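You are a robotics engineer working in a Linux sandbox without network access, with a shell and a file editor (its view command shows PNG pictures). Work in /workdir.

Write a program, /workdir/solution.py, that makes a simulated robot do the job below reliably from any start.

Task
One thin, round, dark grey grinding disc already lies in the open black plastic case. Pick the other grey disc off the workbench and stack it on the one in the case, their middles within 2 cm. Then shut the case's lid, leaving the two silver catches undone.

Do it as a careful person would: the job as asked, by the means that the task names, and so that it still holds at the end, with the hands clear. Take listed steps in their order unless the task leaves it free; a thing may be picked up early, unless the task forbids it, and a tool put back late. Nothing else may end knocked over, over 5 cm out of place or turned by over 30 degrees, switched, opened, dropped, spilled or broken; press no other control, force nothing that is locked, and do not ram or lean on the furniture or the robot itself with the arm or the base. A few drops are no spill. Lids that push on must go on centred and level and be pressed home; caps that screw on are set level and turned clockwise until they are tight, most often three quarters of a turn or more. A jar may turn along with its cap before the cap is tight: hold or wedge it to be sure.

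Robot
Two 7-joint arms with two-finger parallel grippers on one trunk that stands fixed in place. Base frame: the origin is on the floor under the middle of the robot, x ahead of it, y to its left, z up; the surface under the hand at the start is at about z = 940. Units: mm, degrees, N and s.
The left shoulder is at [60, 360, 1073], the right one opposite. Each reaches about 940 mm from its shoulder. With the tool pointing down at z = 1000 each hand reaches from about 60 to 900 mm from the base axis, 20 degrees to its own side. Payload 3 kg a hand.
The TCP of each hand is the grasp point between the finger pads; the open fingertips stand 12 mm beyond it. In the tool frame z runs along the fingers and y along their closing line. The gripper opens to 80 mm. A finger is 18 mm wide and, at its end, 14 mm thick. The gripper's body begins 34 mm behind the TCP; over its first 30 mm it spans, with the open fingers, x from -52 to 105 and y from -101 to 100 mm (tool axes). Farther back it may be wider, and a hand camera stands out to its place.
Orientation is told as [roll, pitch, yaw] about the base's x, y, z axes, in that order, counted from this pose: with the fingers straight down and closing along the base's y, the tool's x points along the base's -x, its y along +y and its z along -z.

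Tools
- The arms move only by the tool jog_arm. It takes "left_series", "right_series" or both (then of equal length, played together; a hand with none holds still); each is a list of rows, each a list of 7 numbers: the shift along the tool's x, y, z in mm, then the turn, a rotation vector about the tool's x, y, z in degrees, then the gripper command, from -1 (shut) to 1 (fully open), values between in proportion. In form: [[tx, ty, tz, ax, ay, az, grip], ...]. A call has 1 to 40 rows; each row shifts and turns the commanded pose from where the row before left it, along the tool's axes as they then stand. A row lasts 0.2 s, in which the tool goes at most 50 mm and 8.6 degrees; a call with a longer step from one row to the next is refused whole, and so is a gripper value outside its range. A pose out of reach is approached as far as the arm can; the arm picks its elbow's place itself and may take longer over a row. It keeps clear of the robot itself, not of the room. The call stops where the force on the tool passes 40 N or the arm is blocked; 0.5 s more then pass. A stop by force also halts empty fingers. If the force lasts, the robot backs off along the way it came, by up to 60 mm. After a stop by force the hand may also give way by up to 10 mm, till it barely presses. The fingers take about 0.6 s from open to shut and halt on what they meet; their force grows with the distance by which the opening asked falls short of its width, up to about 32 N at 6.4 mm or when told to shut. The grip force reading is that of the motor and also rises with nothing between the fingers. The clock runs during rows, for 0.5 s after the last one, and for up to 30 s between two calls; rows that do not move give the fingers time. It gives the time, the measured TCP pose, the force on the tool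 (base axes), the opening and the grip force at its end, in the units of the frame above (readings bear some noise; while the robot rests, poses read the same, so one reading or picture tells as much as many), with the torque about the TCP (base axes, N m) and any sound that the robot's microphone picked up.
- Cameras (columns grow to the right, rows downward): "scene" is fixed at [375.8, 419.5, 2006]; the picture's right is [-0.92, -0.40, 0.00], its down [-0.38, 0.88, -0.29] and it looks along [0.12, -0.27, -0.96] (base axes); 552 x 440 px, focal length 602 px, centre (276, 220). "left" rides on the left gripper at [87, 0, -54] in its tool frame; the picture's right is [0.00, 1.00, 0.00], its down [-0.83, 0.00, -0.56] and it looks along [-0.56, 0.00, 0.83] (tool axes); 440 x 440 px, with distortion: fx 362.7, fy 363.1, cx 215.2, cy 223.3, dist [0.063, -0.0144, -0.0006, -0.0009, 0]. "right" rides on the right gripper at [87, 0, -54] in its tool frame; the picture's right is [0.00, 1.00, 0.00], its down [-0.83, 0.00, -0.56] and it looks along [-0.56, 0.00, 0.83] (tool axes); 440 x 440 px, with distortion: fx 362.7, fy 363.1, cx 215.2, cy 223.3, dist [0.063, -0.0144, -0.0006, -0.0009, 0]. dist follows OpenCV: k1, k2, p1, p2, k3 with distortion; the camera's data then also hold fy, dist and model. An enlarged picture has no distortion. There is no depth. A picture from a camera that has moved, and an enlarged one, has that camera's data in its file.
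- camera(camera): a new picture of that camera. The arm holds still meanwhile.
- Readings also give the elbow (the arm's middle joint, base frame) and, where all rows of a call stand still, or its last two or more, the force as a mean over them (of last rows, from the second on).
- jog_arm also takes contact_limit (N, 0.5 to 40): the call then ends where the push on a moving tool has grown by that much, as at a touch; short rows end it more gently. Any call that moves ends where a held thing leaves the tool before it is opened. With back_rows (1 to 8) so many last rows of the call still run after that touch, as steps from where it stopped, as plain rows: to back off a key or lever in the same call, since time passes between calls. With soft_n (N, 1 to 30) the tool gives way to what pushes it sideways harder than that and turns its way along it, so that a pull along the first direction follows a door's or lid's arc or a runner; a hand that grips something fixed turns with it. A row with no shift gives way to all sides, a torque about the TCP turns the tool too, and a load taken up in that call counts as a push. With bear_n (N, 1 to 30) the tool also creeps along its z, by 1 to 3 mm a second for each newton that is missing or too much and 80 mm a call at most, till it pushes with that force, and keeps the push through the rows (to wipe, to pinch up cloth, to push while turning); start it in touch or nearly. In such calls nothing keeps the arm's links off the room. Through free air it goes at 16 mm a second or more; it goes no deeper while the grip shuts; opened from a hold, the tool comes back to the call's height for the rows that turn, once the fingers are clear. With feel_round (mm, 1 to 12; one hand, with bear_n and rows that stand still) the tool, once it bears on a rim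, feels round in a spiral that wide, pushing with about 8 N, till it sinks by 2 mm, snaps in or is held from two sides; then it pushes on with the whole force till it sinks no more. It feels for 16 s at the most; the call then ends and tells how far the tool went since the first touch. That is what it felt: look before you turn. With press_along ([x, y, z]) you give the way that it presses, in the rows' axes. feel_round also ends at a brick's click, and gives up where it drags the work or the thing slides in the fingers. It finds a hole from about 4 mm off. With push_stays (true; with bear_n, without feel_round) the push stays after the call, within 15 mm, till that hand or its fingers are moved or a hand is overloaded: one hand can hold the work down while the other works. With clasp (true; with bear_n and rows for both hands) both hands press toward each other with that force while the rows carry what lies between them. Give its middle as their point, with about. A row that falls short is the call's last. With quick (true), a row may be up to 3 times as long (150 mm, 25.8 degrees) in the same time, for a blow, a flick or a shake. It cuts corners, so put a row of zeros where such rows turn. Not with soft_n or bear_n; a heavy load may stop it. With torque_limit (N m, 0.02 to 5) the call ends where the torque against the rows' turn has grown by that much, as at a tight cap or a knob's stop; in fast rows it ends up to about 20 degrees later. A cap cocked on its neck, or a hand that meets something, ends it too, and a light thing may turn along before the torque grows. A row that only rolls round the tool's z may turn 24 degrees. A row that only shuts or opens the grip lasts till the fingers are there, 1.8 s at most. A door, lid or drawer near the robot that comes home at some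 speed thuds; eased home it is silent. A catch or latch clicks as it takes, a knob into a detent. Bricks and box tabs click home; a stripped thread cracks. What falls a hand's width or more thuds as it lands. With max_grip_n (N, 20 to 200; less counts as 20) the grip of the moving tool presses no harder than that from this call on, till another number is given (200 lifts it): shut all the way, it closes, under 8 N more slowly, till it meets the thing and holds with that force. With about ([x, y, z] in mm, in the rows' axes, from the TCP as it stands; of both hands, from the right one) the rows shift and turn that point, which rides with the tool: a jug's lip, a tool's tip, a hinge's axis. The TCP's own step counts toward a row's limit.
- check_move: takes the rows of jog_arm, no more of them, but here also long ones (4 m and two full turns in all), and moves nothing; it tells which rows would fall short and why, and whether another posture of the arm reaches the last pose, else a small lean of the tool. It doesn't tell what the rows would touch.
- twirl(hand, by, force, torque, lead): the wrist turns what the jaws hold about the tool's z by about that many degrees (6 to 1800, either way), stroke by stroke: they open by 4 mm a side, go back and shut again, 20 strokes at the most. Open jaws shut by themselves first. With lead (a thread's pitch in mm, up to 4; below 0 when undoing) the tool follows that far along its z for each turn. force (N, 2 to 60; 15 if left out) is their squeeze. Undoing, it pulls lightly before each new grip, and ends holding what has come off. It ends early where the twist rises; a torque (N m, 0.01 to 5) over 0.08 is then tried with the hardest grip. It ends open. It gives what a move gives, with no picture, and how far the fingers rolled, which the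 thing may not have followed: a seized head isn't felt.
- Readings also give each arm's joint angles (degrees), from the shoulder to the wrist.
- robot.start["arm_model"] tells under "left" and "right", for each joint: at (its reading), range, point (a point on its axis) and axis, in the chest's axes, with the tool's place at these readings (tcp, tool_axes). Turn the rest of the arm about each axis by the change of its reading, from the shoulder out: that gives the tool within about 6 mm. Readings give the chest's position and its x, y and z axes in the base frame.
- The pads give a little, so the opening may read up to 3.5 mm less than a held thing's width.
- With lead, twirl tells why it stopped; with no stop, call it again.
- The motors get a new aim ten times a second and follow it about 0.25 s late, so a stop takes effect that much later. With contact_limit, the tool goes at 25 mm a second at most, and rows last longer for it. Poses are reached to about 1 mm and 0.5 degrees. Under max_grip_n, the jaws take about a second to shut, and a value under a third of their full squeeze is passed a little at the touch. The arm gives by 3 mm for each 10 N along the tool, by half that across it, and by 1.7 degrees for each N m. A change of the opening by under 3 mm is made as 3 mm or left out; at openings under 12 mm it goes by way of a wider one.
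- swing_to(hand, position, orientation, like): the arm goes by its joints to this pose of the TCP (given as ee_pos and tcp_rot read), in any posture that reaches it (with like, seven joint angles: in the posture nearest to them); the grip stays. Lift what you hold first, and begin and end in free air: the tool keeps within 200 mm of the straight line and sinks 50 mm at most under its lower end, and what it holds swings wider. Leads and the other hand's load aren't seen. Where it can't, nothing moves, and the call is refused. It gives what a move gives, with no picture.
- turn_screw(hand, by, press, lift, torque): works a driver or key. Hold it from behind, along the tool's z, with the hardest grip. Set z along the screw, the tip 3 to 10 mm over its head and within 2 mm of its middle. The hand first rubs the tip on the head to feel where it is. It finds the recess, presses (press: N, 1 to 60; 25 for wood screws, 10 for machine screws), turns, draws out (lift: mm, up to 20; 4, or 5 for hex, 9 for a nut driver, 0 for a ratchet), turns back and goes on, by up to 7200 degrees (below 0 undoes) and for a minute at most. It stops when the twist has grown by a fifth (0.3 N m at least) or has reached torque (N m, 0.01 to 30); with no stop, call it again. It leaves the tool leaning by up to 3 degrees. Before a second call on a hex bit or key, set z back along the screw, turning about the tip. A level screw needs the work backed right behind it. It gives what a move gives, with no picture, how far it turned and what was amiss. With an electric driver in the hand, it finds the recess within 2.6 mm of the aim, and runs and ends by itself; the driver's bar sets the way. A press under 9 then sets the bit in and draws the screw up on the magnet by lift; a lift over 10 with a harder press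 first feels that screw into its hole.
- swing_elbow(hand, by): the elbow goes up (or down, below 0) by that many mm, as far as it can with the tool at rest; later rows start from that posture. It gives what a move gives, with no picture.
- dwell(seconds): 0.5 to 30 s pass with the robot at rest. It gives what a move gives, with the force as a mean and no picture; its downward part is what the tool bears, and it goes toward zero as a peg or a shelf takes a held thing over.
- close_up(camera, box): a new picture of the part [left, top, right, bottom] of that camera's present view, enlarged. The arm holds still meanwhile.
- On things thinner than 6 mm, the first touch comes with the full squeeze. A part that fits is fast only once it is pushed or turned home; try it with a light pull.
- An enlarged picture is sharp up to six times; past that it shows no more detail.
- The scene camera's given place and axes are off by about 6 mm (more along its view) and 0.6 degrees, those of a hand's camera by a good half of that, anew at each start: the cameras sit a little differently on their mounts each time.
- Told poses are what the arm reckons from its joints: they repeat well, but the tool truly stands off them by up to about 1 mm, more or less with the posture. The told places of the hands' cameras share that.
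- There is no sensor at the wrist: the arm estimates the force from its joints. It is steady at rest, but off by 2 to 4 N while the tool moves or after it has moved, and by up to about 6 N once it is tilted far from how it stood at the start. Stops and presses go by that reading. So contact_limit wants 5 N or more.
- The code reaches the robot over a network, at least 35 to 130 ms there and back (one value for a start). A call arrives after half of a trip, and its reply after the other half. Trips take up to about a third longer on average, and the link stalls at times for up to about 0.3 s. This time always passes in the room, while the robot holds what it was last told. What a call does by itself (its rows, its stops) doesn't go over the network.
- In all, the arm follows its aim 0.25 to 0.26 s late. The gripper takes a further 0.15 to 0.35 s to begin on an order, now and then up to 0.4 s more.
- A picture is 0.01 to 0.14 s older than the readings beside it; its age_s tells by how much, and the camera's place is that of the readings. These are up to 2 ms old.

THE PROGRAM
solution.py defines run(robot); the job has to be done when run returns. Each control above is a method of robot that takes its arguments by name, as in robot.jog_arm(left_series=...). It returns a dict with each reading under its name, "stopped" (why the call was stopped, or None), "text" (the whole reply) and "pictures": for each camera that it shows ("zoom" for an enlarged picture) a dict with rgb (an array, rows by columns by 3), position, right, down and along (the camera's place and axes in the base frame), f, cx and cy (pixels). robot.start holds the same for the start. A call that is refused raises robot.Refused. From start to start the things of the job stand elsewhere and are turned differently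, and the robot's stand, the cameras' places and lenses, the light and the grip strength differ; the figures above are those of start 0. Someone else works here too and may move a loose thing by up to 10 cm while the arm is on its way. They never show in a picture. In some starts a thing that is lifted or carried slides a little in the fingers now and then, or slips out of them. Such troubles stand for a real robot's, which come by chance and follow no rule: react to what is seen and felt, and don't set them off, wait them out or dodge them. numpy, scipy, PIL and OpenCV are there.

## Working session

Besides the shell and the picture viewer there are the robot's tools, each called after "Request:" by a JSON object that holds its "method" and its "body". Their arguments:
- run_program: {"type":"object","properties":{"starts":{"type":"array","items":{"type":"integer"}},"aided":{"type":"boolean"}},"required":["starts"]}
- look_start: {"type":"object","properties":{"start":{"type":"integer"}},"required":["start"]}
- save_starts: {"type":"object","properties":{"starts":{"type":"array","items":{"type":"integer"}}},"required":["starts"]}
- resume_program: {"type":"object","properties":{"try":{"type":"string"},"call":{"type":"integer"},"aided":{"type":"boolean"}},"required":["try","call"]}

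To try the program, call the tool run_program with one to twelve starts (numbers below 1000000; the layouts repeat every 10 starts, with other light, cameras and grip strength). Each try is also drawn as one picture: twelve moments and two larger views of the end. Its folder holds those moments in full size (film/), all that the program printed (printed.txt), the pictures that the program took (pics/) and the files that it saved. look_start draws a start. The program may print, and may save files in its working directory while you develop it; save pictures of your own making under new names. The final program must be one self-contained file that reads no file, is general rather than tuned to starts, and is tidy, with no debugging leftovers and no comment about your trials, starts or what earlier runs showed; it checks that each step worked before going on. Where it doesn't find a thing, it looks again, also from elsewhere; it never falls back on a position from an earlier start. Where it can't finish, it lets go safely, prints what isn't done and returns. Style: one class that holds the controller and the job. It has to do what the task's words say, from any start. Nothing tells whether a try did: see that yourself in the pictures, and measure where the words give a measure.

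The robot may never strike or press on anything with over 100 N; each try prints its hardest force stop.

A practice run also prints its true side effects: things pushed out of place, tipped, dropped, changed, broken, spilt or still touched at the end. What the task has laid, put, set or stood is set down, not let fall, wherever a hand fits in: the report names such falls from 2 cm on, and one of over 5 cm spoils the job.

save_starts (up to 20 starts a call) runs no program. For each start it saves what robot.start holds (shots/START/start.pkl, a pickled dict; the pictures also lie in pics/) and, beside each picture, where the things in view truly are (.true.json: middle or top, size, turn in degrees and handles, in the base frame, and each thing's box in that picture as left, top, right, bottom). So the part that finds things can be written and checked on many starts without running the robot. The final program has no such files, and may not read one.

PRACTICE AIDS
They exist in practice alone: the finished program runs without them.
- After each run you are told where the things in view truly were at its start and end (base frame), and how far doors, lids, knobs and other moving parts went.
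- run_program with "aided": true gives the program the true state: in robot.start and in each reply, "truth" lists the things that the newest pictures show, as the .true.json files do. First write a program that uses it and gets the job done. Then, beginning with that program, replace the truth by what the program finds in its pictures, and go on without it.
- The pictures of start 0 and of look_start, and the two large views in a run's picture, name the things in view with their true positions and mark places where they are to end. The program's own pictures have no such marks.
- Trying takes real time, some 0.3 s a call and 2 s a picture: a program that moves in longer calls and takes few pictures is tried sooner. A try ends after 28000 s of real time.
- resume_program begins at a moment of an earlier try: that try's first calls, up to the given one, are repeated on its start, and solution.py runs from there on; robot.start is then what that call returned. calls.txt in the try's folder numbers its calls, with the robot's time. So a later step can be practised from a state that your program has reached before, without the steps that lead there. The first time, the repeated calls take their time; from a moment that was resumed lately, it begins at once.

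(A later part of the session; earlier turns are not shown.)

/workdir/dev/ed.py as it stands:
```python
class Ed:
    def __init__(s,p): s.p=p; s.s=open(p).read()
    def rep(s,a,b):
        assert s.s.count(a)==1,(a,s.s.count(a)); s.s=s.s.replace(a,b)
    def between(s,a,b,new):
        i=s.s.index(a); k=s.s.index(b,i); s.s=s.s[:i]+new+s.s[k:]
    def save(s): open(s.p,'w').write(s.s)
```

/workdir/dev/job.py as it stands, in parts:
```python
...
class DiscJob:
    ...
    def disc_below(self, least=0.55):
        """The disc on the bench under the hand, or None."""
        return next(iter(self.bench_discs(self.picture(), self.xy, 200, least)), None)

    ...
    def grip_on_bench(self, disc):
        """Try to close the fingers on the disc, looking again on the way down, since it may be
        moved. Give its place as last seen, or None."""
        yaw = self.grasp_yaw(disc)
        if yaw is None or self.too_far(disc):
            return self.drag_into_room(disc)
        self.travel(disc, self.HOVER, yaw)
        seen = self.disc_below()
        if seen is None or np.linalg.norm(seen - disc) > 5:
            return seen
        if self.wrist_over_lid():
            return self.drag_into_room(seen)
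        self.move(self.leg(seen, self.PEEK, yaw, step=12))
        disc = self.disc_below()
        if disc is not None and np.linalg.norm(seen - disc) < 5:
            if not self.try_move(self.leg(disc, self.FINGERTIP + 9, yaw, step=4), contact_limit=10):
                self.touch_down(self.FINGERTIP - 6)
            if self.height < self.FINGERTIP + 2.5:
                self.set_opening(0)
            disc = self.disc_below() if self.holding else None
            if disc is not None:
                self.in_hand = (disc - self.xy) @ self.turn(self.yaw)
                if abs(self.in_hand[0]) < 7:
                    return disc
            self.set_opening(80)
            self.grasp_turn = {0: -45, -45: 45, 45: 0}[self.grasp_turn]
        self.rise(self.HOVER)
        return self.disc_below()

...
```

View /workdir/v1.png

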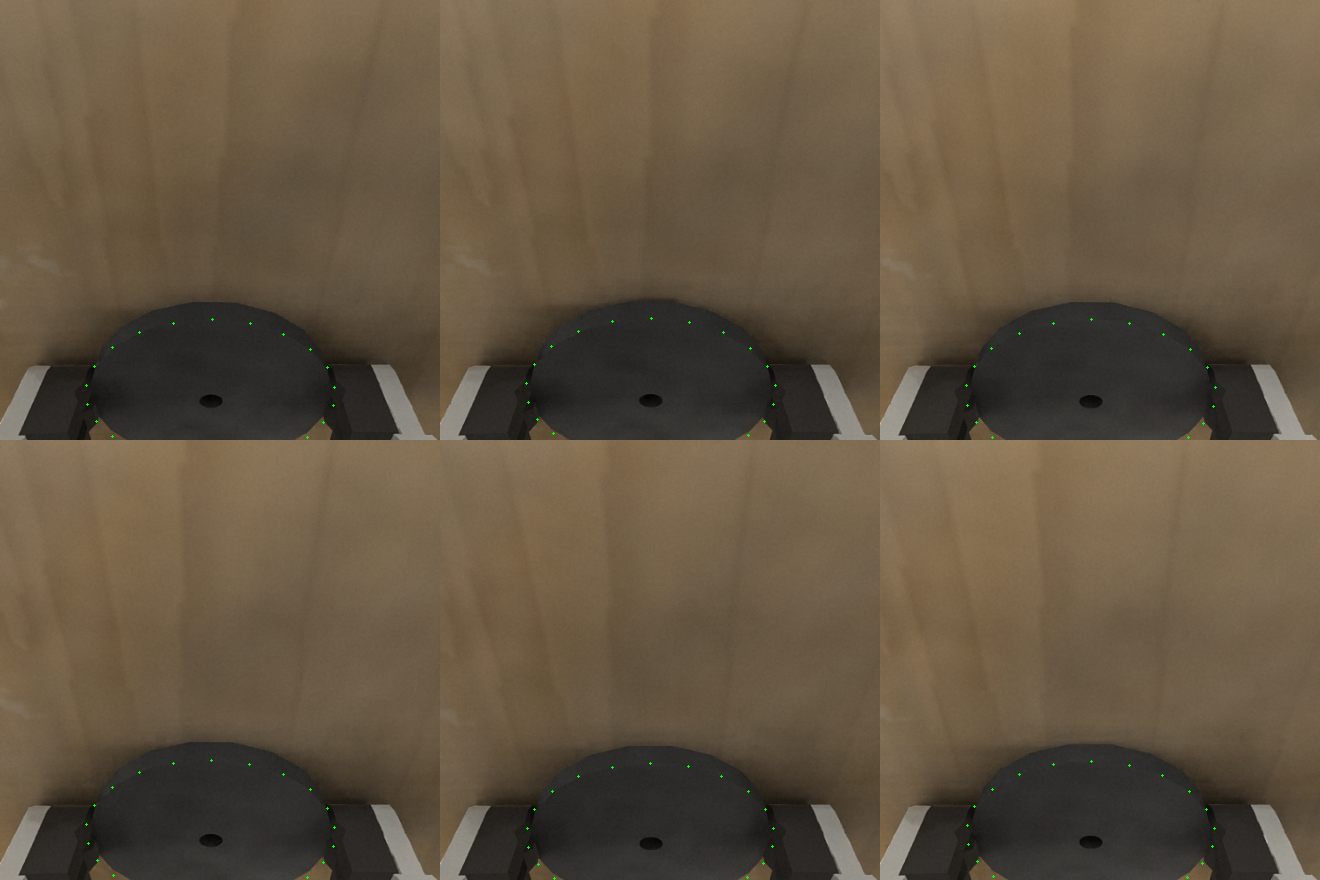

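View /workdir/v.png

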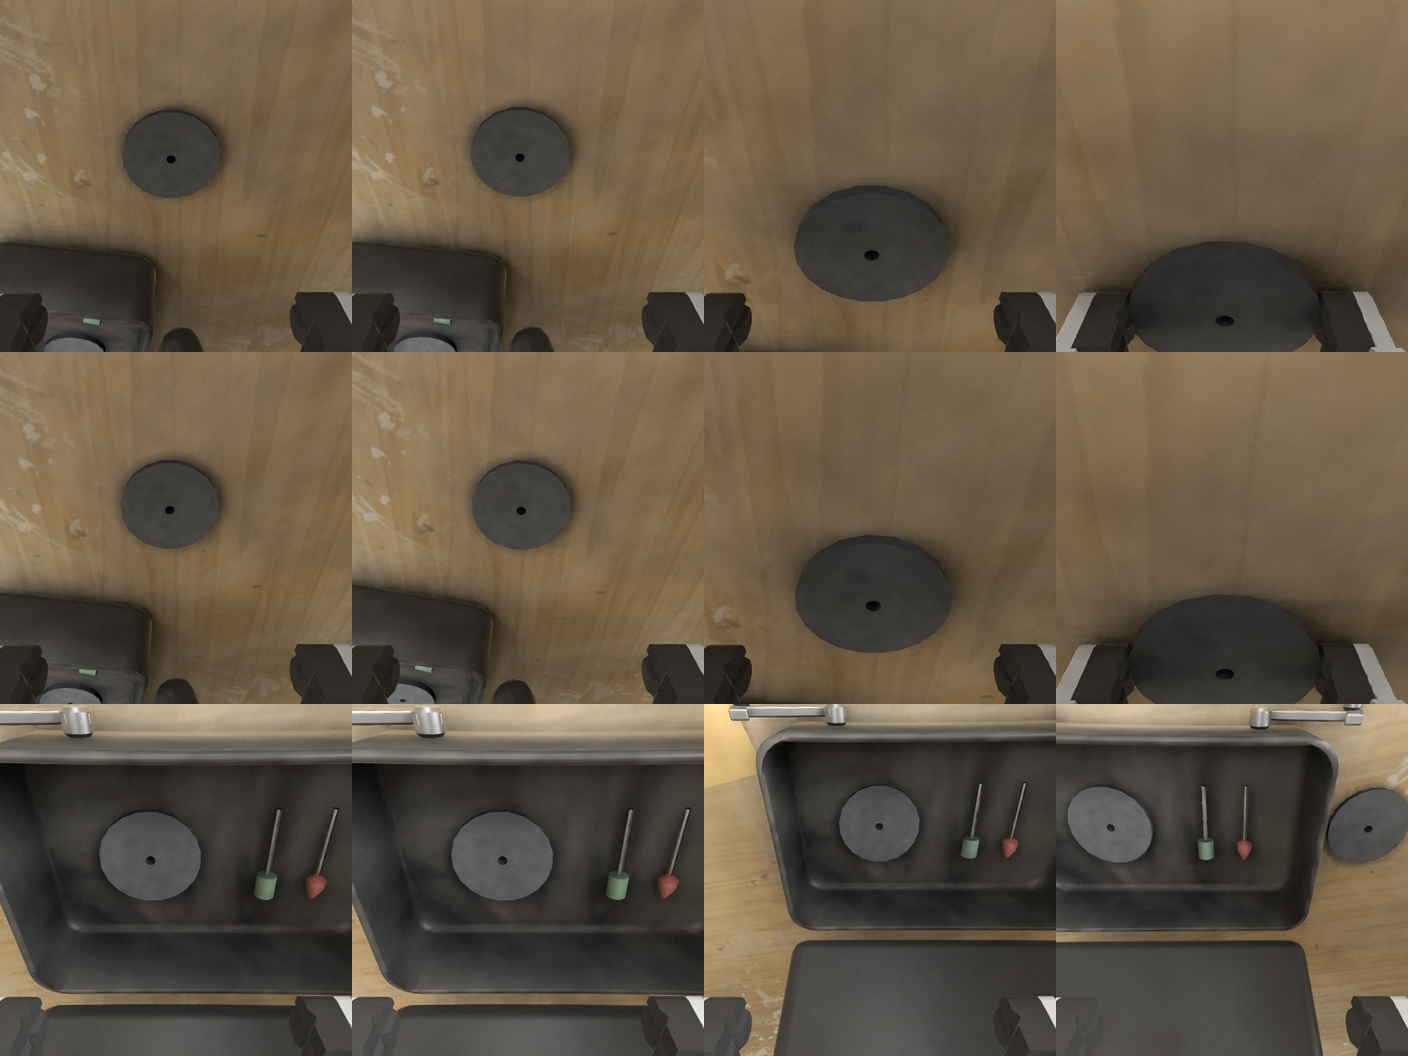

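```bash
cd /workdir && awk '$2>62 && $2<82' runs/019_start147/calls.txt; python - <<'E'
import sys; sys.path.insert(0,'dev')
from ed import Ed
e=Ed('dev/job.py')
e.rep("disc = self.disc_below() if self.holding else None","disc = self.disc_below(least=0.3) if self.holding else None")
e.save()
E
cat > solution.py <<'E'
def run(robot):
    print(robot.start['text'])
E
```

```text
44 62.5 s swing_to
45 64.3 s jog_arm
46 64.3 s camera
47 65.3 s jog_arm
48 65.3 s camera
49 67.2 s jog_arm
50 70.2 s jog_arm
51 73.3 s jog_arm
52 75.8 s jog_arm
53 77.1 s jog_arm
54 78.9 s jog_arm
55 79.0 s camera
56 79.0 s camera
57 80.2 s jog_arm
```

```bash
cd /workdir && cat > solution.py <<'E'
import numpy as np
from scipy.spatial.transform import Rotation
def run(robot):
    def show(r): print(r['clock'], r['left_ee_pos'], r['left_tcp_rot'], r['left_ft_force'], r['left_joint angles'], r['left_elbow'], r.get('stopped'))
    s=robot.start; show(s)
    A=Rotation.from_euler('xyz',s['left_tcp_rot'],degrees=True).as_matrix()@np.diag([-1,1,-1.])
    d=A.T@np.array([23,126,0])/22
    for i in range(5):
        show(robot.jog_arm(left_series=[[*d,0,0,0,-1]]*4,bear_n=6))
E
```

```text
(no output)
```

Request:
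{"method": "resume_program", "body": {"try": "019_start147", "call": 51, "aided": true}}

```text
start 147: the program ran to its end; ended at 80 s after 5 calls; force stops 0; side effects: grinding disc is still touched; picture: runs/020_start147/film.png
truly, at the start (base frame, mm): grinding disc middle [803.0, 317.0, 942.0], turned 131.0 degrees; grinding disc middle [545.0, 95.0, 946.0], turned 180.0 degrees; bit case lid middle [649.0, 117.0, 1054.0], turned to 110.0 degrees (shut 0.0, open 110.0); brown paper middle [462.0, -80.0, 941.0], its own corners [[496.0, 23.0, 940.0], [411.0, 16.0, 940.0], [428.0, -184.0, 940.0], [513.0, -176.0, 940.0]], 100% lying open; right catch of the bit case middle [458.0, 48.0, 970.0], turned to 70.0 degrees (shut 0.0, open 70.0); left catch of the bit case middle [494.0, 248.0, 970.0], turned to 70.0 degrees (shut 0.0, open 70.0); bit case middle [550.0, 135.0, 967.0], turned -100.0 degrees; rag middle [621.0, -297.0, 954.0], its own corners [[630.0, -276.0, 941.0], [538.0, -247.0, 941.0], [627.0, -405.0, 941.0], [750.0, -310.0, 941.0]], 27% lying open; grinding point middle [559.0, 194.0, 951.0], turned -10.0 degrees; grinding point middle [554.0, 165.0, 951.0], turned -10.0 degrees
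truly, at the end (base frame, mm): grinding disc middle [599.0, 380.0, 942.0], turned 133.0 degrees; grinding disc middle [545.0, 95.0, 946.0], turned 180.0 degrees; bit case lid middle [649.0, 117.0, 1054.0], turned to 110.0 degrees (shut 0.0, open 110.0); left catch of the bit case middle [494.0, 248.0, 970.0], turned to 70.0 degrees (shut 0.0, open 70.0); grinding point middle [559.0, 194.0, 951.0], turned -10.0 degrees; grinding point middle [554.0, 165.0, 951.0], turned -10.0 degrees; bit case middle [550.0, 135.0, 967.0], turned -100.0 degrees; spring clamp middle [819.0, 677.0, 952.0], turned -120.0 degrees; rag middle [621.0, -297.0, 954.0], its own corners [[630.0, -276.0, 941.0], [538.0, -247.0, 941.0], [627.0, -405.0, 941.0], [750.0, -310.0, 941.0]], 27% lying open; right catch of the bit case middle [458.0, 48.0, 970.0], turned to 70.0 degrees (shut 0.0, open 70.0); brown paper middle [462.0, -80.0, 941.0], its own corners [[496.0, 23.0, 940.0], [411.0, 16.0, 940.0], [428.0, -184.0, 940.0], [513.0, -176.0, 940.0]], 100% lying open; tape measure middle [960.0, 630.0, 973.0], turned -140.0 degrees; squeeze bottle middle [725.0, -570.0, 1060.0], turned 180.0 degrees
truly, parts that move: bit case lid turns from 0 (shut) to 110 (open) degrees: 110 at the start, 110 to 110 on the way, 110 at the end; right catch of the bit case turns from 0 (shut) to 70 (open) degrees: 70 at the start, 70 to 70 on the way, 70 at the end; left catch of the bit case turns from 0 (shut) to 70 (open) degrees: 70 at the start, 70 to 70 on the way, 70 at the end; radio volume knob turns from 0 (shut) to 270 (open) degrees: 0 at the start, 0 to 0 on the way, 0 at the end; radio tuning knob turns from 0 (shut) to 270 (open) degrees: 0 at the start, 0 to 0 on the way, 0 at the end
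73.3 [579.4, 288.7, 959.1] [0.0, -14.7, -100.3] [-0.4, 0.0, 1.5] [-62.7, 14.2, 67.9, 129.9, 2.0, 46.1, -97.0] [177.1, 421.1, 1371.9] stopped in row 13 (left hand): the force on the tool changed by as much as was asked; the commanded pose now lies on the row's line, as far along as the tool got
74.7 [583.5, 309.0, 959.1] [-0.3, -14.9, -100.3] [-5.3, -3.9, 10.8] [-63.5, 15.1, 66.5, 128.8, 1.2, 47.4, -98.6] [179.1, 428.1, 1370.0] None
76.0 [588.3, 331.0, 959.0] [-0.1, -14.8, -100.4] [-1.0, -5.7, 7.3] [-64.4, 15.8, 65.1, 127.8, 0.3, 48.1, -100.4] [178.9, 434.8, 1368.1] None
77.4 [592.2, 354.6, 959.0] [-0.1, -14.9, -100.4] [-3.3, -2.4, 12.2] [-65.4, 16.6, 63.7, 126.6, -0.5, 49.2, -102.2] [179.9, 443.1, 1365.1] None
78.8 [595.9, 378.1, 959.0] [-0.1, -14.8, -100.4] [-3.3, -3.3, 13.7] [-66.1, 17.5, 62.2, 125.3, -1.5, 50.3, -103.8] [180.1, 451.0, 1363.1] None
80.1 [600.1, 400.0, 958.7] [-0.1, -14.8, -100.4] [-5.3, -3.3, 15.6] [-66.4, 18.7, 60.6, 123.7, -2.7, 51.5, -105.3] [182.1, 459.0, 1359.1] None
```

```bash
cd /workdir && cat > solution.py <<'E'
import numpy as np
from scipy.spatial.transform import Rotation
def run(robot):
    def show(r):
        t=robot.camera(camera='left')['truth']
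        print(r['clock'], r['left_ee_pos'], r['left_ft_force'], (r.get('stopped') or '')[:70], [x['centre'] for x in t if x['name']=='grinding disc' and x['centre'][2]<944]); return r
    s=robot.start; show(s)
    A=Rotation.from_euler('xyz',s['left_tcp_rot'],degrees=True).as_matrix()@np.diag([-1,1,-1.])
    d=A.T@np.array([23,126,0])/22
    z=A.T@np.array([0,0,-2.])
    show(robot.jog_arm(left_series=[[*z,0,0,0,-1]]))
    for k in (1,-.8,.8):
        show(robot.jog_arm(left_series=[[*(k*d),0,0,0,-1]]*22))
    for k in (-.8,.8,-.8,.8):
        show(robot.jog_arm(left_series=[[*(k*d),0,0,0,-1]]*22,bear_n=6))
E
```

```text
(no output)
```

Request:
{"method": "resume_program", "body": {"try": "019_start147", "call": 51, "aided": true}}

```text
start 147: the program ran to its end; ended at 108 s after 17 calls; force stops 1, the hardest at 40 N; side effects: grinding disc is still touched; picture: runs/021_start147/film.png
truly, at the start (base frame, mm): grinding disc middle [803.0, 317.0, 942.0], turned 131.0 degrees; grinding disc middle [545.0, 95.0, 946.0], turned 180.0 degrees; bit case lid middle [649.0, 117.0, 1054.0], turned to 110.0 degrees (shut 0.0, open 110.0); brown paper middle [462.0, -80.0, 941.0], its own corners [[496.0, 23.0, 940.0], [411.0, 16.0, 940.0], [428.0, -184.0, 940.0], [513.0, -176.0, 940.0]], 100% lying open; right catch of the bit case middle [458.0, 48.0, 970.0], turned to 70.0 degrees (shut 0.0, open 70.0); left catch of the bit case middle [494.0, 248.0, 970.0], turned to 70.0 degrees (shut 0.0, open 70.0); bit case middle [550.0, 135.0, 967.0], turned -100.0 degrees; rag middle [621.0, -297.0, 954.0], its own corners [[630.0, -276.0, 941.0], [538.0, -247.0, 941.0], [627.0, -405.0, 941.0], [750.0, -310.0, 941.0]], 27% lying open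; grinding point middle [559.0, 194.0, 951.0], turned -10.0 degrees; grinding point middle [554.0, 165.0, 951.0], turned -10.0 degrees
truly, at the end (base frame, mm): grinding disc middle [596.0, 363.0, 942.0], turned 140.0 degrees; grinding disc middle [545.0, 92.0, 946.0], turned 180.0 degrees; bit case lid middle [649.0, 114.0, 1054.0], turned to 110.0 degrees (shut 0.0, open 110.0); left catch of the bit case middle [494.0, 245.0, 970.0], turned to 70.0 degrees (shut 0.0, open 70.0); grinding point middle [559.0, 191.0, 951.0], turned -10.0 degrees; grinding point middle [554.0, 162.0, 951.0], turned -10.0 degrees; bit case middle [550.0, 131.0, 967.0], turned -100.0 degrees; right catch of the bit case middle [458.0, 44.0, 970.0], turned to 70.0 degrees (shut 0.0, open 70.0); rag middle [621.0, -297.0, 954.0], its own corners [[630.0, -276.0, 941.0], [538.0, -247.0, 941.0], [627.0, -405.0, 941.0], [750.0, -310.0, 941.0]], 27% lying open; spring clamp middle [819.0, 677.0, 952.0], turned -120.0 degrees; brown paper middle [462.0, -80.0, 941.0], its own corners [[496.0, 23.0, 940.0], [411.0, 16.0, 940.0], [428.0, -184.0, 940.0], [513.0, -176.0, 940.0]], 100% lying open; squeeze bottle middle [725.0, -570.0, 1060.0], turned 180.0 degrees
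truly, parts that move: bit case lid turns from 0 (shut) to 110 (open) degrees: 110 at the start, 110 to 110 on the way, 110 at the end; right catch of the bit case turns from 0 (shut) to 70 (open) degrees: 70 at the start, 70 to 70 on the way, 70 at the end; left catch of the bit case turns from 0 (shut) to 70 (open) degrees: 70 at the start, 70 to 70 on the way, 70 at the end
73.3 [579.4, 288.7, 959.1] [-0.4, 0.0, 1.5] stopped in row 13 (left hand): the force on the tool changed by as muc [[576.0, 274.0, 942.0]]
74.2 [579.4, 288.7, 959.0] [-5.8, 0.8, 14.7]  [[576.0, 274.0, 942.0]]
77.5 [591.7, 356.6, 959.3] [-0.9, 1.1, 0.4] stopped in row 14 (left hand): the force on the tool passed its limit  [[586.0, 336.0, 943.0]]
82.5 [572.6, 254.8, 958.8] [-0.3, 1.3, 0.7]  [[586.0, 334.0, 942.0]]
87.5 [591.6, 357.0, 959.4] [-1.8, 1.4, -1.4]  [[587.0, 339.0, 942.0]]
92.5 [573.2, 255.6, 959.0] [-0.2, 0.0, 0.1]  [[578.0, 264.0, 942.0]]
97.6 [592.1, 354.7, 959.0] [1.8, -2.8, 6.9]  [[597.0, 363.0, 942.0]]
102.6 [573.8, 256.4, 958.9] [-0.3, 4.5, 4.8]  [[578.0, 264.0, 942.0]]
107.6 [591.6, 355.4, 959.1] [-0.2, -1.1, 9.6]  [[596.0, 363.0, 942.0]]
```

```bash
cd /workdir && wc dev/job.py && cat dev/job.py | head -420
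```

```text
  741  3933 36290 dev/job.py
"""Stack the loose grinding disc on the one in the case, then shut the case's lid."""
import itertools

import cv2
import numpy as np
from scipy import ndimage, optimize
from scipy.spatial.transform import Rotation


class DiscJob:
    """The controller and the job. Lengths are in mm and angles in degrees.

    Heights count from the bench. The case's pose is (x, y, heading); its own frame has x toward
    the hinge and y along the hinge. The hand works with its camera on the side away from the
    lid, so that the fingers close along the case.
    """

    DISC_RADIUS, DISC_THICKNESS = 30.0, 5.0
    CASE_HEIGHT, CASE_FLOOR = 55.0, 4.0
    HINGE, LID_THICKNESS, LID_OPEN = np.array([66.0, 56.0]), 26.5, 110
    # Ground plans as (x low, x high, y low, y high), in the case's frame or in the hand's.
    CASE_PLAN, LID_PLAN, LID_TOP_PLAN = (-95, 140, -108, 108), (78, 140, -108, 108), (105, 130, -95, 95)
    HAND_PLAN = (-110, 52, -101, 101)
    FINGERTIP = 12.4
    ARM_REACH, WRIST_BACK, WRIST_UP = 712.0, 88.0, 207.0
    # Heights of the TCP.
    TRAVEL, INSPECT, HOVER, CARRY, PEEK = 250.0, 170.0, 115.0, 76.0, 38.0

    def __init__(self, robot):
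        self.robot = robot
        self.now = dict(robot.start)
        self.bench = 940.0
        self.hand = 'left'
        self.opening = 80.0
        self.mount_error = np.zeros(3)
        self.case = None
        self.lower_disc = np.zeros(2)
        self.loose_disc = None
        self.in_hand = np.zeros(2)
        self.grasp_turn = 0
        self.carried = False

    # ------------------------------------------------------------------ frames

    @staticmethod
    def turn(angle):
        c, s = np.cos(np.radians(angle)), np.sin(np.radians(angle))
        return np.array([[c, -s], [s, c]])

    @staticmethod
    def tool_axes(roll, pitch, yaw):
        axes = Rotation.from_euler('xyz', [roll, pitch, yaw], degrees=True).as_matrix()
        return axes @ np.diag([-1.0, 1.0, -1.0])

    def from_case(self, xy):
        return self.case[:2] + np.asarray(xy, float) @ self.turn(self.case[2]).T

    def to_case(self, xy):
        return (np.asarray(xy, float) - self.case[:2]) @ self.turn(self.case[2])

    def over_case(self, xy):
        return bool((np.abs(self.to_case(xy)) < [65, 105]).all())

    def placed(self, points, poses):
        """A thing's points in the base frame, for each pose (x, y, heading) on the bench."""
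        poses = np.atleast_2d(poses)
        xy = poses[:, None, :2] + points[:, :2] @ self.turn(poses[:, 2]).T
        return np.dstack([xy, np.broadcast_to(self.bench + points[:, 2], xy.shape[:2])])

    @property
    def side(self):
        return 1 if self.hand == 'left' else -1

    @property
    def xy(self):
        return np.array(self.now[self.hand + '_ee_pos'][:2])

    @property
    def height(self):
        return self.now[self.hand + '_ee_pos'][2] - self.bench

    @property
    def yaw(self):
        return self.now[self.hand + '_tcp_rot'][2]

    @property
    def axes(self):
        return self.tool_axes(*self.now[self.hand + '_tcp_rot'])

    @property
    def joints(self):
        return np.array(self.now[self.hand + '_joint angles'])

    @property
    def holding(self):
        width = self.now[self.hand + '_gripper_width']
        return self.opening == 0 and abs(width - 2 * self.DISC_RADIUS + 2) < 4

    # ------------------------------------------------------------------ moving

    def call(self, control, **arguments):
        reply = getattr(self.robot, control)(**arguments)
        self.now.update(reply)
        return reply

    def jog(self, rows, **limits):
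        """Play rows of shift and turn with the present opening. Tell if they were stopped."""
        rows = [[*map(float, row), self.opening / 40 - 1] for row in rows]
        for first in range(0, len(rows), 40):
            series = {self.hand + '_series': rows[first:first + 40]}
            if self.call('jog_arm', **series, **limits)['stopped']:
                return True
        return False

    def leg(self, xy, height, yaw=None, step=49.0, roll=0.0, pitch=0.0):
        """A straight piece of the TCP's way: its end pose and the longest step on it."""
        axes = self.tool_axes(roll, pitch, self.yaw if yaw is None else yaw)
        return np.array([*xy, self.bench + height]), axes, step

    def reachable(self, xy, height):
        """The place nearest to xy that the hand, pointing down, reaches at that height."""
        shoulder = np.add(self.now['chest position'], self.robot.start['arm_model'][self.hand]['point'][0])
        wrist = self.bench + height + self.WRIST_UP - shoulder[2]
        reach = np.sqrt(self.ARM_REACH ** 2 - wrist ** 2) + self.WRIST_BACK
        offset = xy - shoulder[:2]
        return shoulder[:2] + offset * min(1.0, reach / np.linalg.norm(offset))

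    def shift(self, by, step):
        """A leg by that much from where the hand is, without turning."""
        return np.add(self.now[self.hand + '_ee_pos'], by), self.axes, step

    def try_move(self, *legs, **limits):
        """Move along the legs. Tell if the arm was stopped on the way."""
        place, axes, rows = np.array(self.now[self.hand + '_ee_pos']), self.axes, []
        for goal, goal_axes, step in legs:
            turn = Rotation.from_matrix(axes.T @ goal_axes).as_rotvec(degrees=True)
            count = int(max(np.linalg.norm(goal - place) / step, np.linalg.norm(turn) / 8.4)) + 1
            for _ in range(count):
                rows.append([*(axes.T @ (goal - place) / count), *(turn / count)])
                axes = axes @ Rotation.from_rotvec(turn / count, degrees=True).as_matrix()
            place = goal
        return self.jog(rows, **limits)

    def move(self, *legs):
        """Move through free air, unless the hand is there already."""
        if len(legs) == 1 and np.linalg.norm(legs[0][0] - self.now[self.hand + '_ee_pos']) < 1.5 \
                and np.allclose(legs[0][1], self.axes, atol=0.01):
            return
        stopped = self.try_move(*legs)
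        if stopped or np.linalg.norm(legs[-1][0] - self.now[self.hand + '_ee_pos']) > 10:
            raise RuntimeError('the arm does not get to where it has to go')

    def touch_down(self, lowest, force=6):
        """Sink gently, to that height at most. Tell if something was felt."""
        return self.try_move(self.shift([0, 0, lowest - self.height], 1.0), contact_limit=force)

    def rise(self, height):
        if height > self.height:
            self.move(self.shift([*(self.reachable(self.xy, height) - self.xy), height - self.height], 25))

    def set_opening(self, opening):
        if opening != self.opening:
            self.opening = opening
            self.jog(np.zeros((2, 6)))

    def arm_shape(self, joints):
        """The TCP, its axes, the elbow's lean toward the robot's middle and the two flanks of the
        wrist, at joint angles."""
        model = self.robot.start['arm_model'][self.hand]
        axes, origin = np.array(self.now['chest axes']).T, np.array(self.now['chest position'])
        points, pivots = [], []
        for point, axis, angle in zip(model['point'], model['axis'], joints - model['at']):
            points.append(axes @ point + origin)
            pivots.append(axes @ axis)
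            turn = Rotation.from_rotvec(np.multiply(axis, angle), degrees=True).as_matrix()
            axes, origin = axes @ turn, origin + axes @ (point - turn @ point)
        line = (points[5] - points[0]) / np.linalg.norm(points[5] - points[0])
        elbow, across = points[3] - points[0], np.cross(line, [0, 0, 1])
        lean = np.degrees(np.arctan2(self.side * elbow @ across, elbow @ np.cross(across, line)))
        flanks = points[5] + np.outer([-80, 80], pivots[5])
        return axes @ model['tcp'] + origin, axes @ np.array(model['tool_axes']).T, lean, flanks

    def lean_elbow(self, wanted):
        """Lean the elbow toward the robot's middle, in small swings, with the tool at rest."""
        joints = self.joints
        place, axes, lean, _ = self.arm_shape(joints)
        pose = {'position': self.now[self.hand + '_ee_pos'], 'orientation': [0.0, 0.0, self.yaw]}
        low, high = np.array(self.robot.start['arm_model'][self.hand]['range']).T

        def misfit(angles, goal):
            tcp, tcp_axes, leaning, _ = self.arm_shape(angles)
            twist = Rotation.from_matrix(axes.T @ tcp_axes).as_rotvec(degrees=True)
            return np.r_[tcp - place, 5 * twist, leaning - goal]

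        for goal in np.linspace(lean, wanted, int((abs(wanted - lean) + 17) / 25) + 1)[1:]:
            joints = optimize.least_squares(misfit, np.clip(joints, low + 5, high - 5), args=(goal,),
                                            bounds=(low + 4, high - 4)).x
            if self.call('swing_to', hand=self.hand, like=joints.tolist(), **pose)['stopped']:
                raise RuntimeError('the elbow is blocked')

    # ------------------------------------------------------------------ room for the hand

    def gap(self, points, plan):
        """The least distance of points from a ground plan of the case."""
        points = self.to_case(points[..., :2])
        beyond = np.maximum(np.array(plan[::2]) - points, points - np.array(plan[1::2]))
        return np.linalg.norm(np.maximum(beyond, 0), axis=-1).min()

    def hand_points(self, poses):
        """The hand's ground plan at poses (x, y, yaw)."""
        x0, x1, y0, y1 = self.HAND_PLAN
        return self.placed(np.mgrid[x0:x1:9j, y0:y1:11j, 0:1].reshape(3, -1).T, poses)

    def misses_lid(self, start, end):
        return self.gap(self.hand_points(np.linspace(start, end, 20)), self.LID_PLAN) > 10

    def wrist_over_lid(self):
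        return self.gap(self.arm_shape(self.joints)[3], self.LID_TOP_PLAN) < 35

    def grasp_yaw(self, xy):
        """The best yaw at which the hand fits down beside the case, or None."""
        for turn in sorted(range(-120, 121, 5), key=lambda turn: abs(turn - self.grasp_turn)):
            if self.gap(self.hand_points([*xy, self.case[2] + turn]), self.CASE_PLAN) > 12:
                return self.case[2] + turn
        return None

    def way_round_lid(self, end):
        """The quickest way, as poses (x, y, yaw), to a pose at carrying height."""
        start = np.array([*self.xy, self.yaw])
        ways = [[start, end]]
        for x, y, part in itertools.product(range(-20, 321, 20), range(-450, 451, 30), (0, 0.5, 1)):
            ways.append([start, [*self.from_case([x, y]), start[2] + part * (end[2] - start[2])], end])

        def duration(way):
            steps = np.diff(way, axis=0)
            return np.maximum(np.hypot(*steps[:, :2].T) / 49, abs(steps[:, 2]) / 8.4).sum() + len(way)

        for way in sorted(ways, key=duration):
            if all(self.misses_lid(a, b) for a, b in zip(way, way[1:])):
                return way[1:]
        raise RuntimeError('there is no way round the lid')

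    def travel(self, xy, height, yaw):
        """Take the empty hand to a pose, or as near as it reaches, over the lid if need be. Far to
        the side it goes only low and with the elbow leaning in, to keep the arm over the bench."""
        def overhead(place):
            y = np.clip(place[1], self.case[1] - 280, self.case[1] + 280)
            return self.reachable(np.array([place[0], y]), self.TRAVEL)

        xy = self.reachable(xy, height)
        short = np.linalg.norm(xy - self.xy) < 150 and self.CARRY - 5 < self.height < self.TRAVEL - 5
        if not (short and self.misses_lid([*self.xy, self.yaw], [*xy, yaw])):
            lean = np.clip(0.35 * (self.side * (xy[1] - self.case[1]) - 130), 15, 60)
            self.rise(self.CARRY)
            self.move(self.leg(overhead(self.xy), max(self.height, self.TRAVEL)))
            if lean > 15:
                self.lean_elbow(lean)
            self.move(self.leg(overhead(xy), self.TRAVEL, yaw))
            if height < self.TRAVEL and not self.over_case(xy):
                self.lean_elbow(lean)
        self.move(self.leg(xy, height, yaw, step=25))

    # ------------------------------------------------------------------ seeing

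    def picture(self):
        """A picture from the working hand, with the camera where it truly sits."""
        picture = self.call('camera', camera=self.hand)['pictures'][self.hand]
        return {**picture, 'position': picture['position'] - self.axes @ self.mount_error}

    def scene(self):
        return self.call('camera', camera='scene')['pictures']['scene']

    @staticmethod
    def project(picture, points):
        axes = np.array([picture['right'], picture['down'], picture['along']])
        seen = (points - picture['position']) @ axes.T
        flat = seen[..., :2] / np.maximum(seen[..., 2:], 1.0)
        k1, k2 = picture.get('dist', (0, 0))[:2]
        square = np.minimum((flat ** 2).sum(axis=-1, keepdims=True), 1.0)
        focal = [picture['f'], picture.get('fy', picture['f'])]
        return flat * (1 + k1 * square + k2 * square ** 2) * focal + [picture['cx'], picture['cy']]

    @staticmethod
    def view(picture, ground):
        """The picture with a shade that is low on grey things against brown wood (ground
        'bench') or on a grey disc against black plastic (ground 'case')."""
        rgb = np.log(cv2.GaussianBlur(picture['rgb'].astype(np.float32), (0, 0), 0.8) + 8)
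        red, blue = rgb[..., 0], rgb[..., 2]
        return {**picture, 'shade': 2 * red - blue if ground == 'bench' else -2 * blue}

    @staticmethod
    def sample(view, pixels):
        return ndimage.map_coordinates(view['shade'], pixels.T[::-1], order=1, cval=np.nan).T

    @staticmethod
    def circle(radius, height=0.0, count=24):
        angles = np.linspace(0, 2 * np.pi, count, endpoint=False)
        return np.column_stack([radius * np.cos(angles), radius * np.sin(angles), np.full(count, height)])

    def case_solids(self, lid):
        """The corner points of the body and of the lid at that angle, in the case's frame."""
        def slab(half, *heights):
            ring = self.circle(11)[:, :2] @ self.turn(7.5)
            plan = ring + np.sign(ring) * (np.array(half) - 11)
            return np.vstack([np.column_stack([plan, np.full(len(plan), z)]) for z in heights])

        cover = slab((63, 103), self.HINGE[1] + 5, self.HINGE[1] + 22)
        cover[:, ::2] = self.HINGE + (cover[:, ::2] - self.HINGE) @ self.turn(lid)
        return slab((61, 103), 0, self.CASE_HEIGHT), cover

    def disc_face(self, x, y, height, roll=0.0, pitch=0.0):
        """The rim of a disc's top face; roll and pitch are about the case's axes."""
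        tilt = Rotation.from_euler('xyz', [roll, pitch, self.case[2]], degrees=True)
        return tilt.apply(self.circle(self.DISC_RADIUS)) + [x, y, self.bench + height]

    def outline_steps(self, view, solids, reach):
        """The rise in shade across 96 points of each convex solid's outline, measured that many
        pixels to both sides. It is 0 out of view and nan where another solid adjoins."""
        hulls = [cv2.convexHull(self.project(view, solid).astype(np.float32))[:, 0] for solid in solids]
        sides = [np.roll(hull, -1, axis=0) - hull for hull in hulls]
        steps = []
        for own, hull in enumerate(hulls):
            lengths = np.linalg.norm(sides[own], axis=1) + 1e-6
            ends = np.cumsum(lengths)
            along = (np.arange(96) + 0.5) / 96 * ends[-1]
            index = np.searchsorted(ends, along)
            heading = sides[own][index] / lengths[index, None]
            points = hull[index] + heading * (along - ends[index] + lengths[index])[:, None]
            out = reach * heading[:, ::-1] * [1, -1]
            step = np.nan_to_num(self.sample(view, points + out) - self.sample(view, points - out))
            for other in set(range(len(hulls))) - {own}:
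                offsets = (points + out)[:, None] - hulls[other]
                inside = sides[other][:, 0] * offsets[..., 1] >= sides[other][:, 1] * offsets[..., 0]
                step[inside.all(axis=1)] = np.nan
            steps.append(step)
        return np.array(steps)

    def fit(self, views, solids, guess, doubt, units=1.0):
        """Fit solids(values) to outlines, from coarse to fine, from a guess that is off by up to
        doubt. Give the values and the share of the free outline that shows."""
        def steps(values, reach):
            return np.hstack([self.outline_steps(view, solids(values), reach) for view in views])

        values = np.array(guess, float)
        scale = views[0]['f'] / np.linalg.norm(solids(values)[0].mean(axis=0) - views[0]['position'])
        widest = max(doubt * scale, 2.0)
        for reach in np.geomspace(widest, 1.5, int(np.log2(widest / 1.5)) + 2):
            simplex = values + np.eye(len(values) + 1, len(values), -1) * units * reach / scale
            values = optimize.minimize(
                lambda v: -np.nan_to_num(np.tanh(steps(v, reach))).mean(), values, method='Nelder-Mead',
                options={'initial_simplex': simplex, 'xatol': 0.1, 'fatol': 1e-3}).x
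        found = steps(values, max(2.5, 1.5 * scale))
        return values, np.sum(found > 0.25) / np.isfinite(found).sum()

    def candidates(self, view, poses, inside, outside, apart, count):
        """The poses at which a thing's points are most evenly darker than the points round it."""
        inner, outer = (self.sample(view, self.project(view, self.placed(points, poses)))
                        for points in (inside, outside))
        seen = np.isfinite(inner).sum(axis=1, keepdims=True)
        mean = np.nansum(inner, axis=1, keepdims=True) / np.maximum(seen, 1)
        spread = np.nan_to_num(np.abs(inner - mean), nan=0.5).mean(axis=1)
        score = np.nan_to_num(np.tanh(2 * (outer - mean)), nan=0.3).mean(axis=1) - spread
        found = []
        while len(found) < count and score.max() > 0.1:
            found.append(poses[score.argmax()])
            score[np.linalg.norm(poses - found[-1], axis=1) < apart] = -1
        return found

    def fit_case(self, picture, guess, lid, doubt):
        solids = self.case_solids(lid)
        return self.fit([self.view(picture, 'bench')],
                        lambda pose: [self.placed(solid, pose)[0] for solid in solids],
                        guess, doubt, [1, 1, 0.5])

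    def case_in(self, picture):
        """The pose of the open case, searched for anywhere on the bench, or None."""
        poses = np.mgrid[300:850:20, -500:500:20, -175:180:15].reshape(3, -1).T.astype(float)
        solids = self.case_solids(self.LID_OPEN)
        inside = np.vstack([0.75 * solid[::2] + 0.25 * solid.mean(axis=0) for solid in solids])
        corners = np.vstack(solids)[::2]
        outside = corners + (corners - corners.mean(axis=0)) * [0.3, 0.3, 0]
        fits = [self.fit_case(picture, pose, self.LID_OPEN, 20)
                for pose in self.candidates(self.view(picture, 'bench'), poses, inside, outside, 50, 10)]
        pose, share = max(fits, key=lambda fit: fit[1], default=(None, 0))
        return pose if share > 0.5 else None

    def fit_bench_disc(self, picture, guess, doubt):
        solid = np.vstack([self.circle(self.DISC_RADIUS, z) for z in (0, self.DISC_THICKNESS)])
        return self.fit([self.view(picture, 'bench')], lambda xy: self.placed(solid, [*xy, 0]), guess, doubt)

    def bench_discs(self, picture, middle, span, least):
        """What looks like a disc lying on the bench, best first: at least that share of its
        outline shows."""
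        poses = np.mgrid[-span:span:7, -span:span:7, 0:1].reshape(3, -1).T + [*middle, 0.0]
        poses = poses[(np.abs(self.to_case(poses[:, :2])) > [75, 115]).any(axis=1)]
        inside = np.vstack([self.circle(22, 3, 12), self.circle(11, 3, 6)])
        found = self.candidates(self.view(picture, 'bench'), poses, inside, self.circle(39, 0, 16), 40, 5)
        fits = sorted((self.fit_bench_disc(picture, pose[:2], 8) for pose in found), key=lambda fit: -fit[1])
        return [xy for xy, share in fits if share >= least]

    def disc_below(self, least=0.55):
        """The disc on the bench under the hand, or None."""
        return next(iter(self.bench_discs(self.picture(), self.xy, 200, least)), None)

    def disc_in_scene(self):
        """The disc on the bench as the fixed camera sees it, proved in a close-up, or None."""
        scene = self.scene()
        for xy in self.bench_discs(scene, [600, 0], 800, 0.7):
            rim = self.project(scene, self.placed(self.circle(70), [*xy, 0])[0])
            box = np.clip([rim.min(axis=0), rim.max(axis=0)], 0, scene['rgb'].shape[1::-1])
            zoom = self.call('close_up', camera='scene', box=box.astype(int).ravel().tolist())
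            xy, share = self.fit_bench_disc(zoom['pictures']['zoom'], xy, 4)
            if share > 0.75:
                return xy
        return None

    def case_discs(self, picture, count):
        """Places in the case at which a disc may lie, best first."""
        spots = self.from_case(np.mgrid[-45:46:3, -81:82:3].reshape(2, -1).T)
        top = self.CASE_FLOOR + self.DISC_THICKNESS
```

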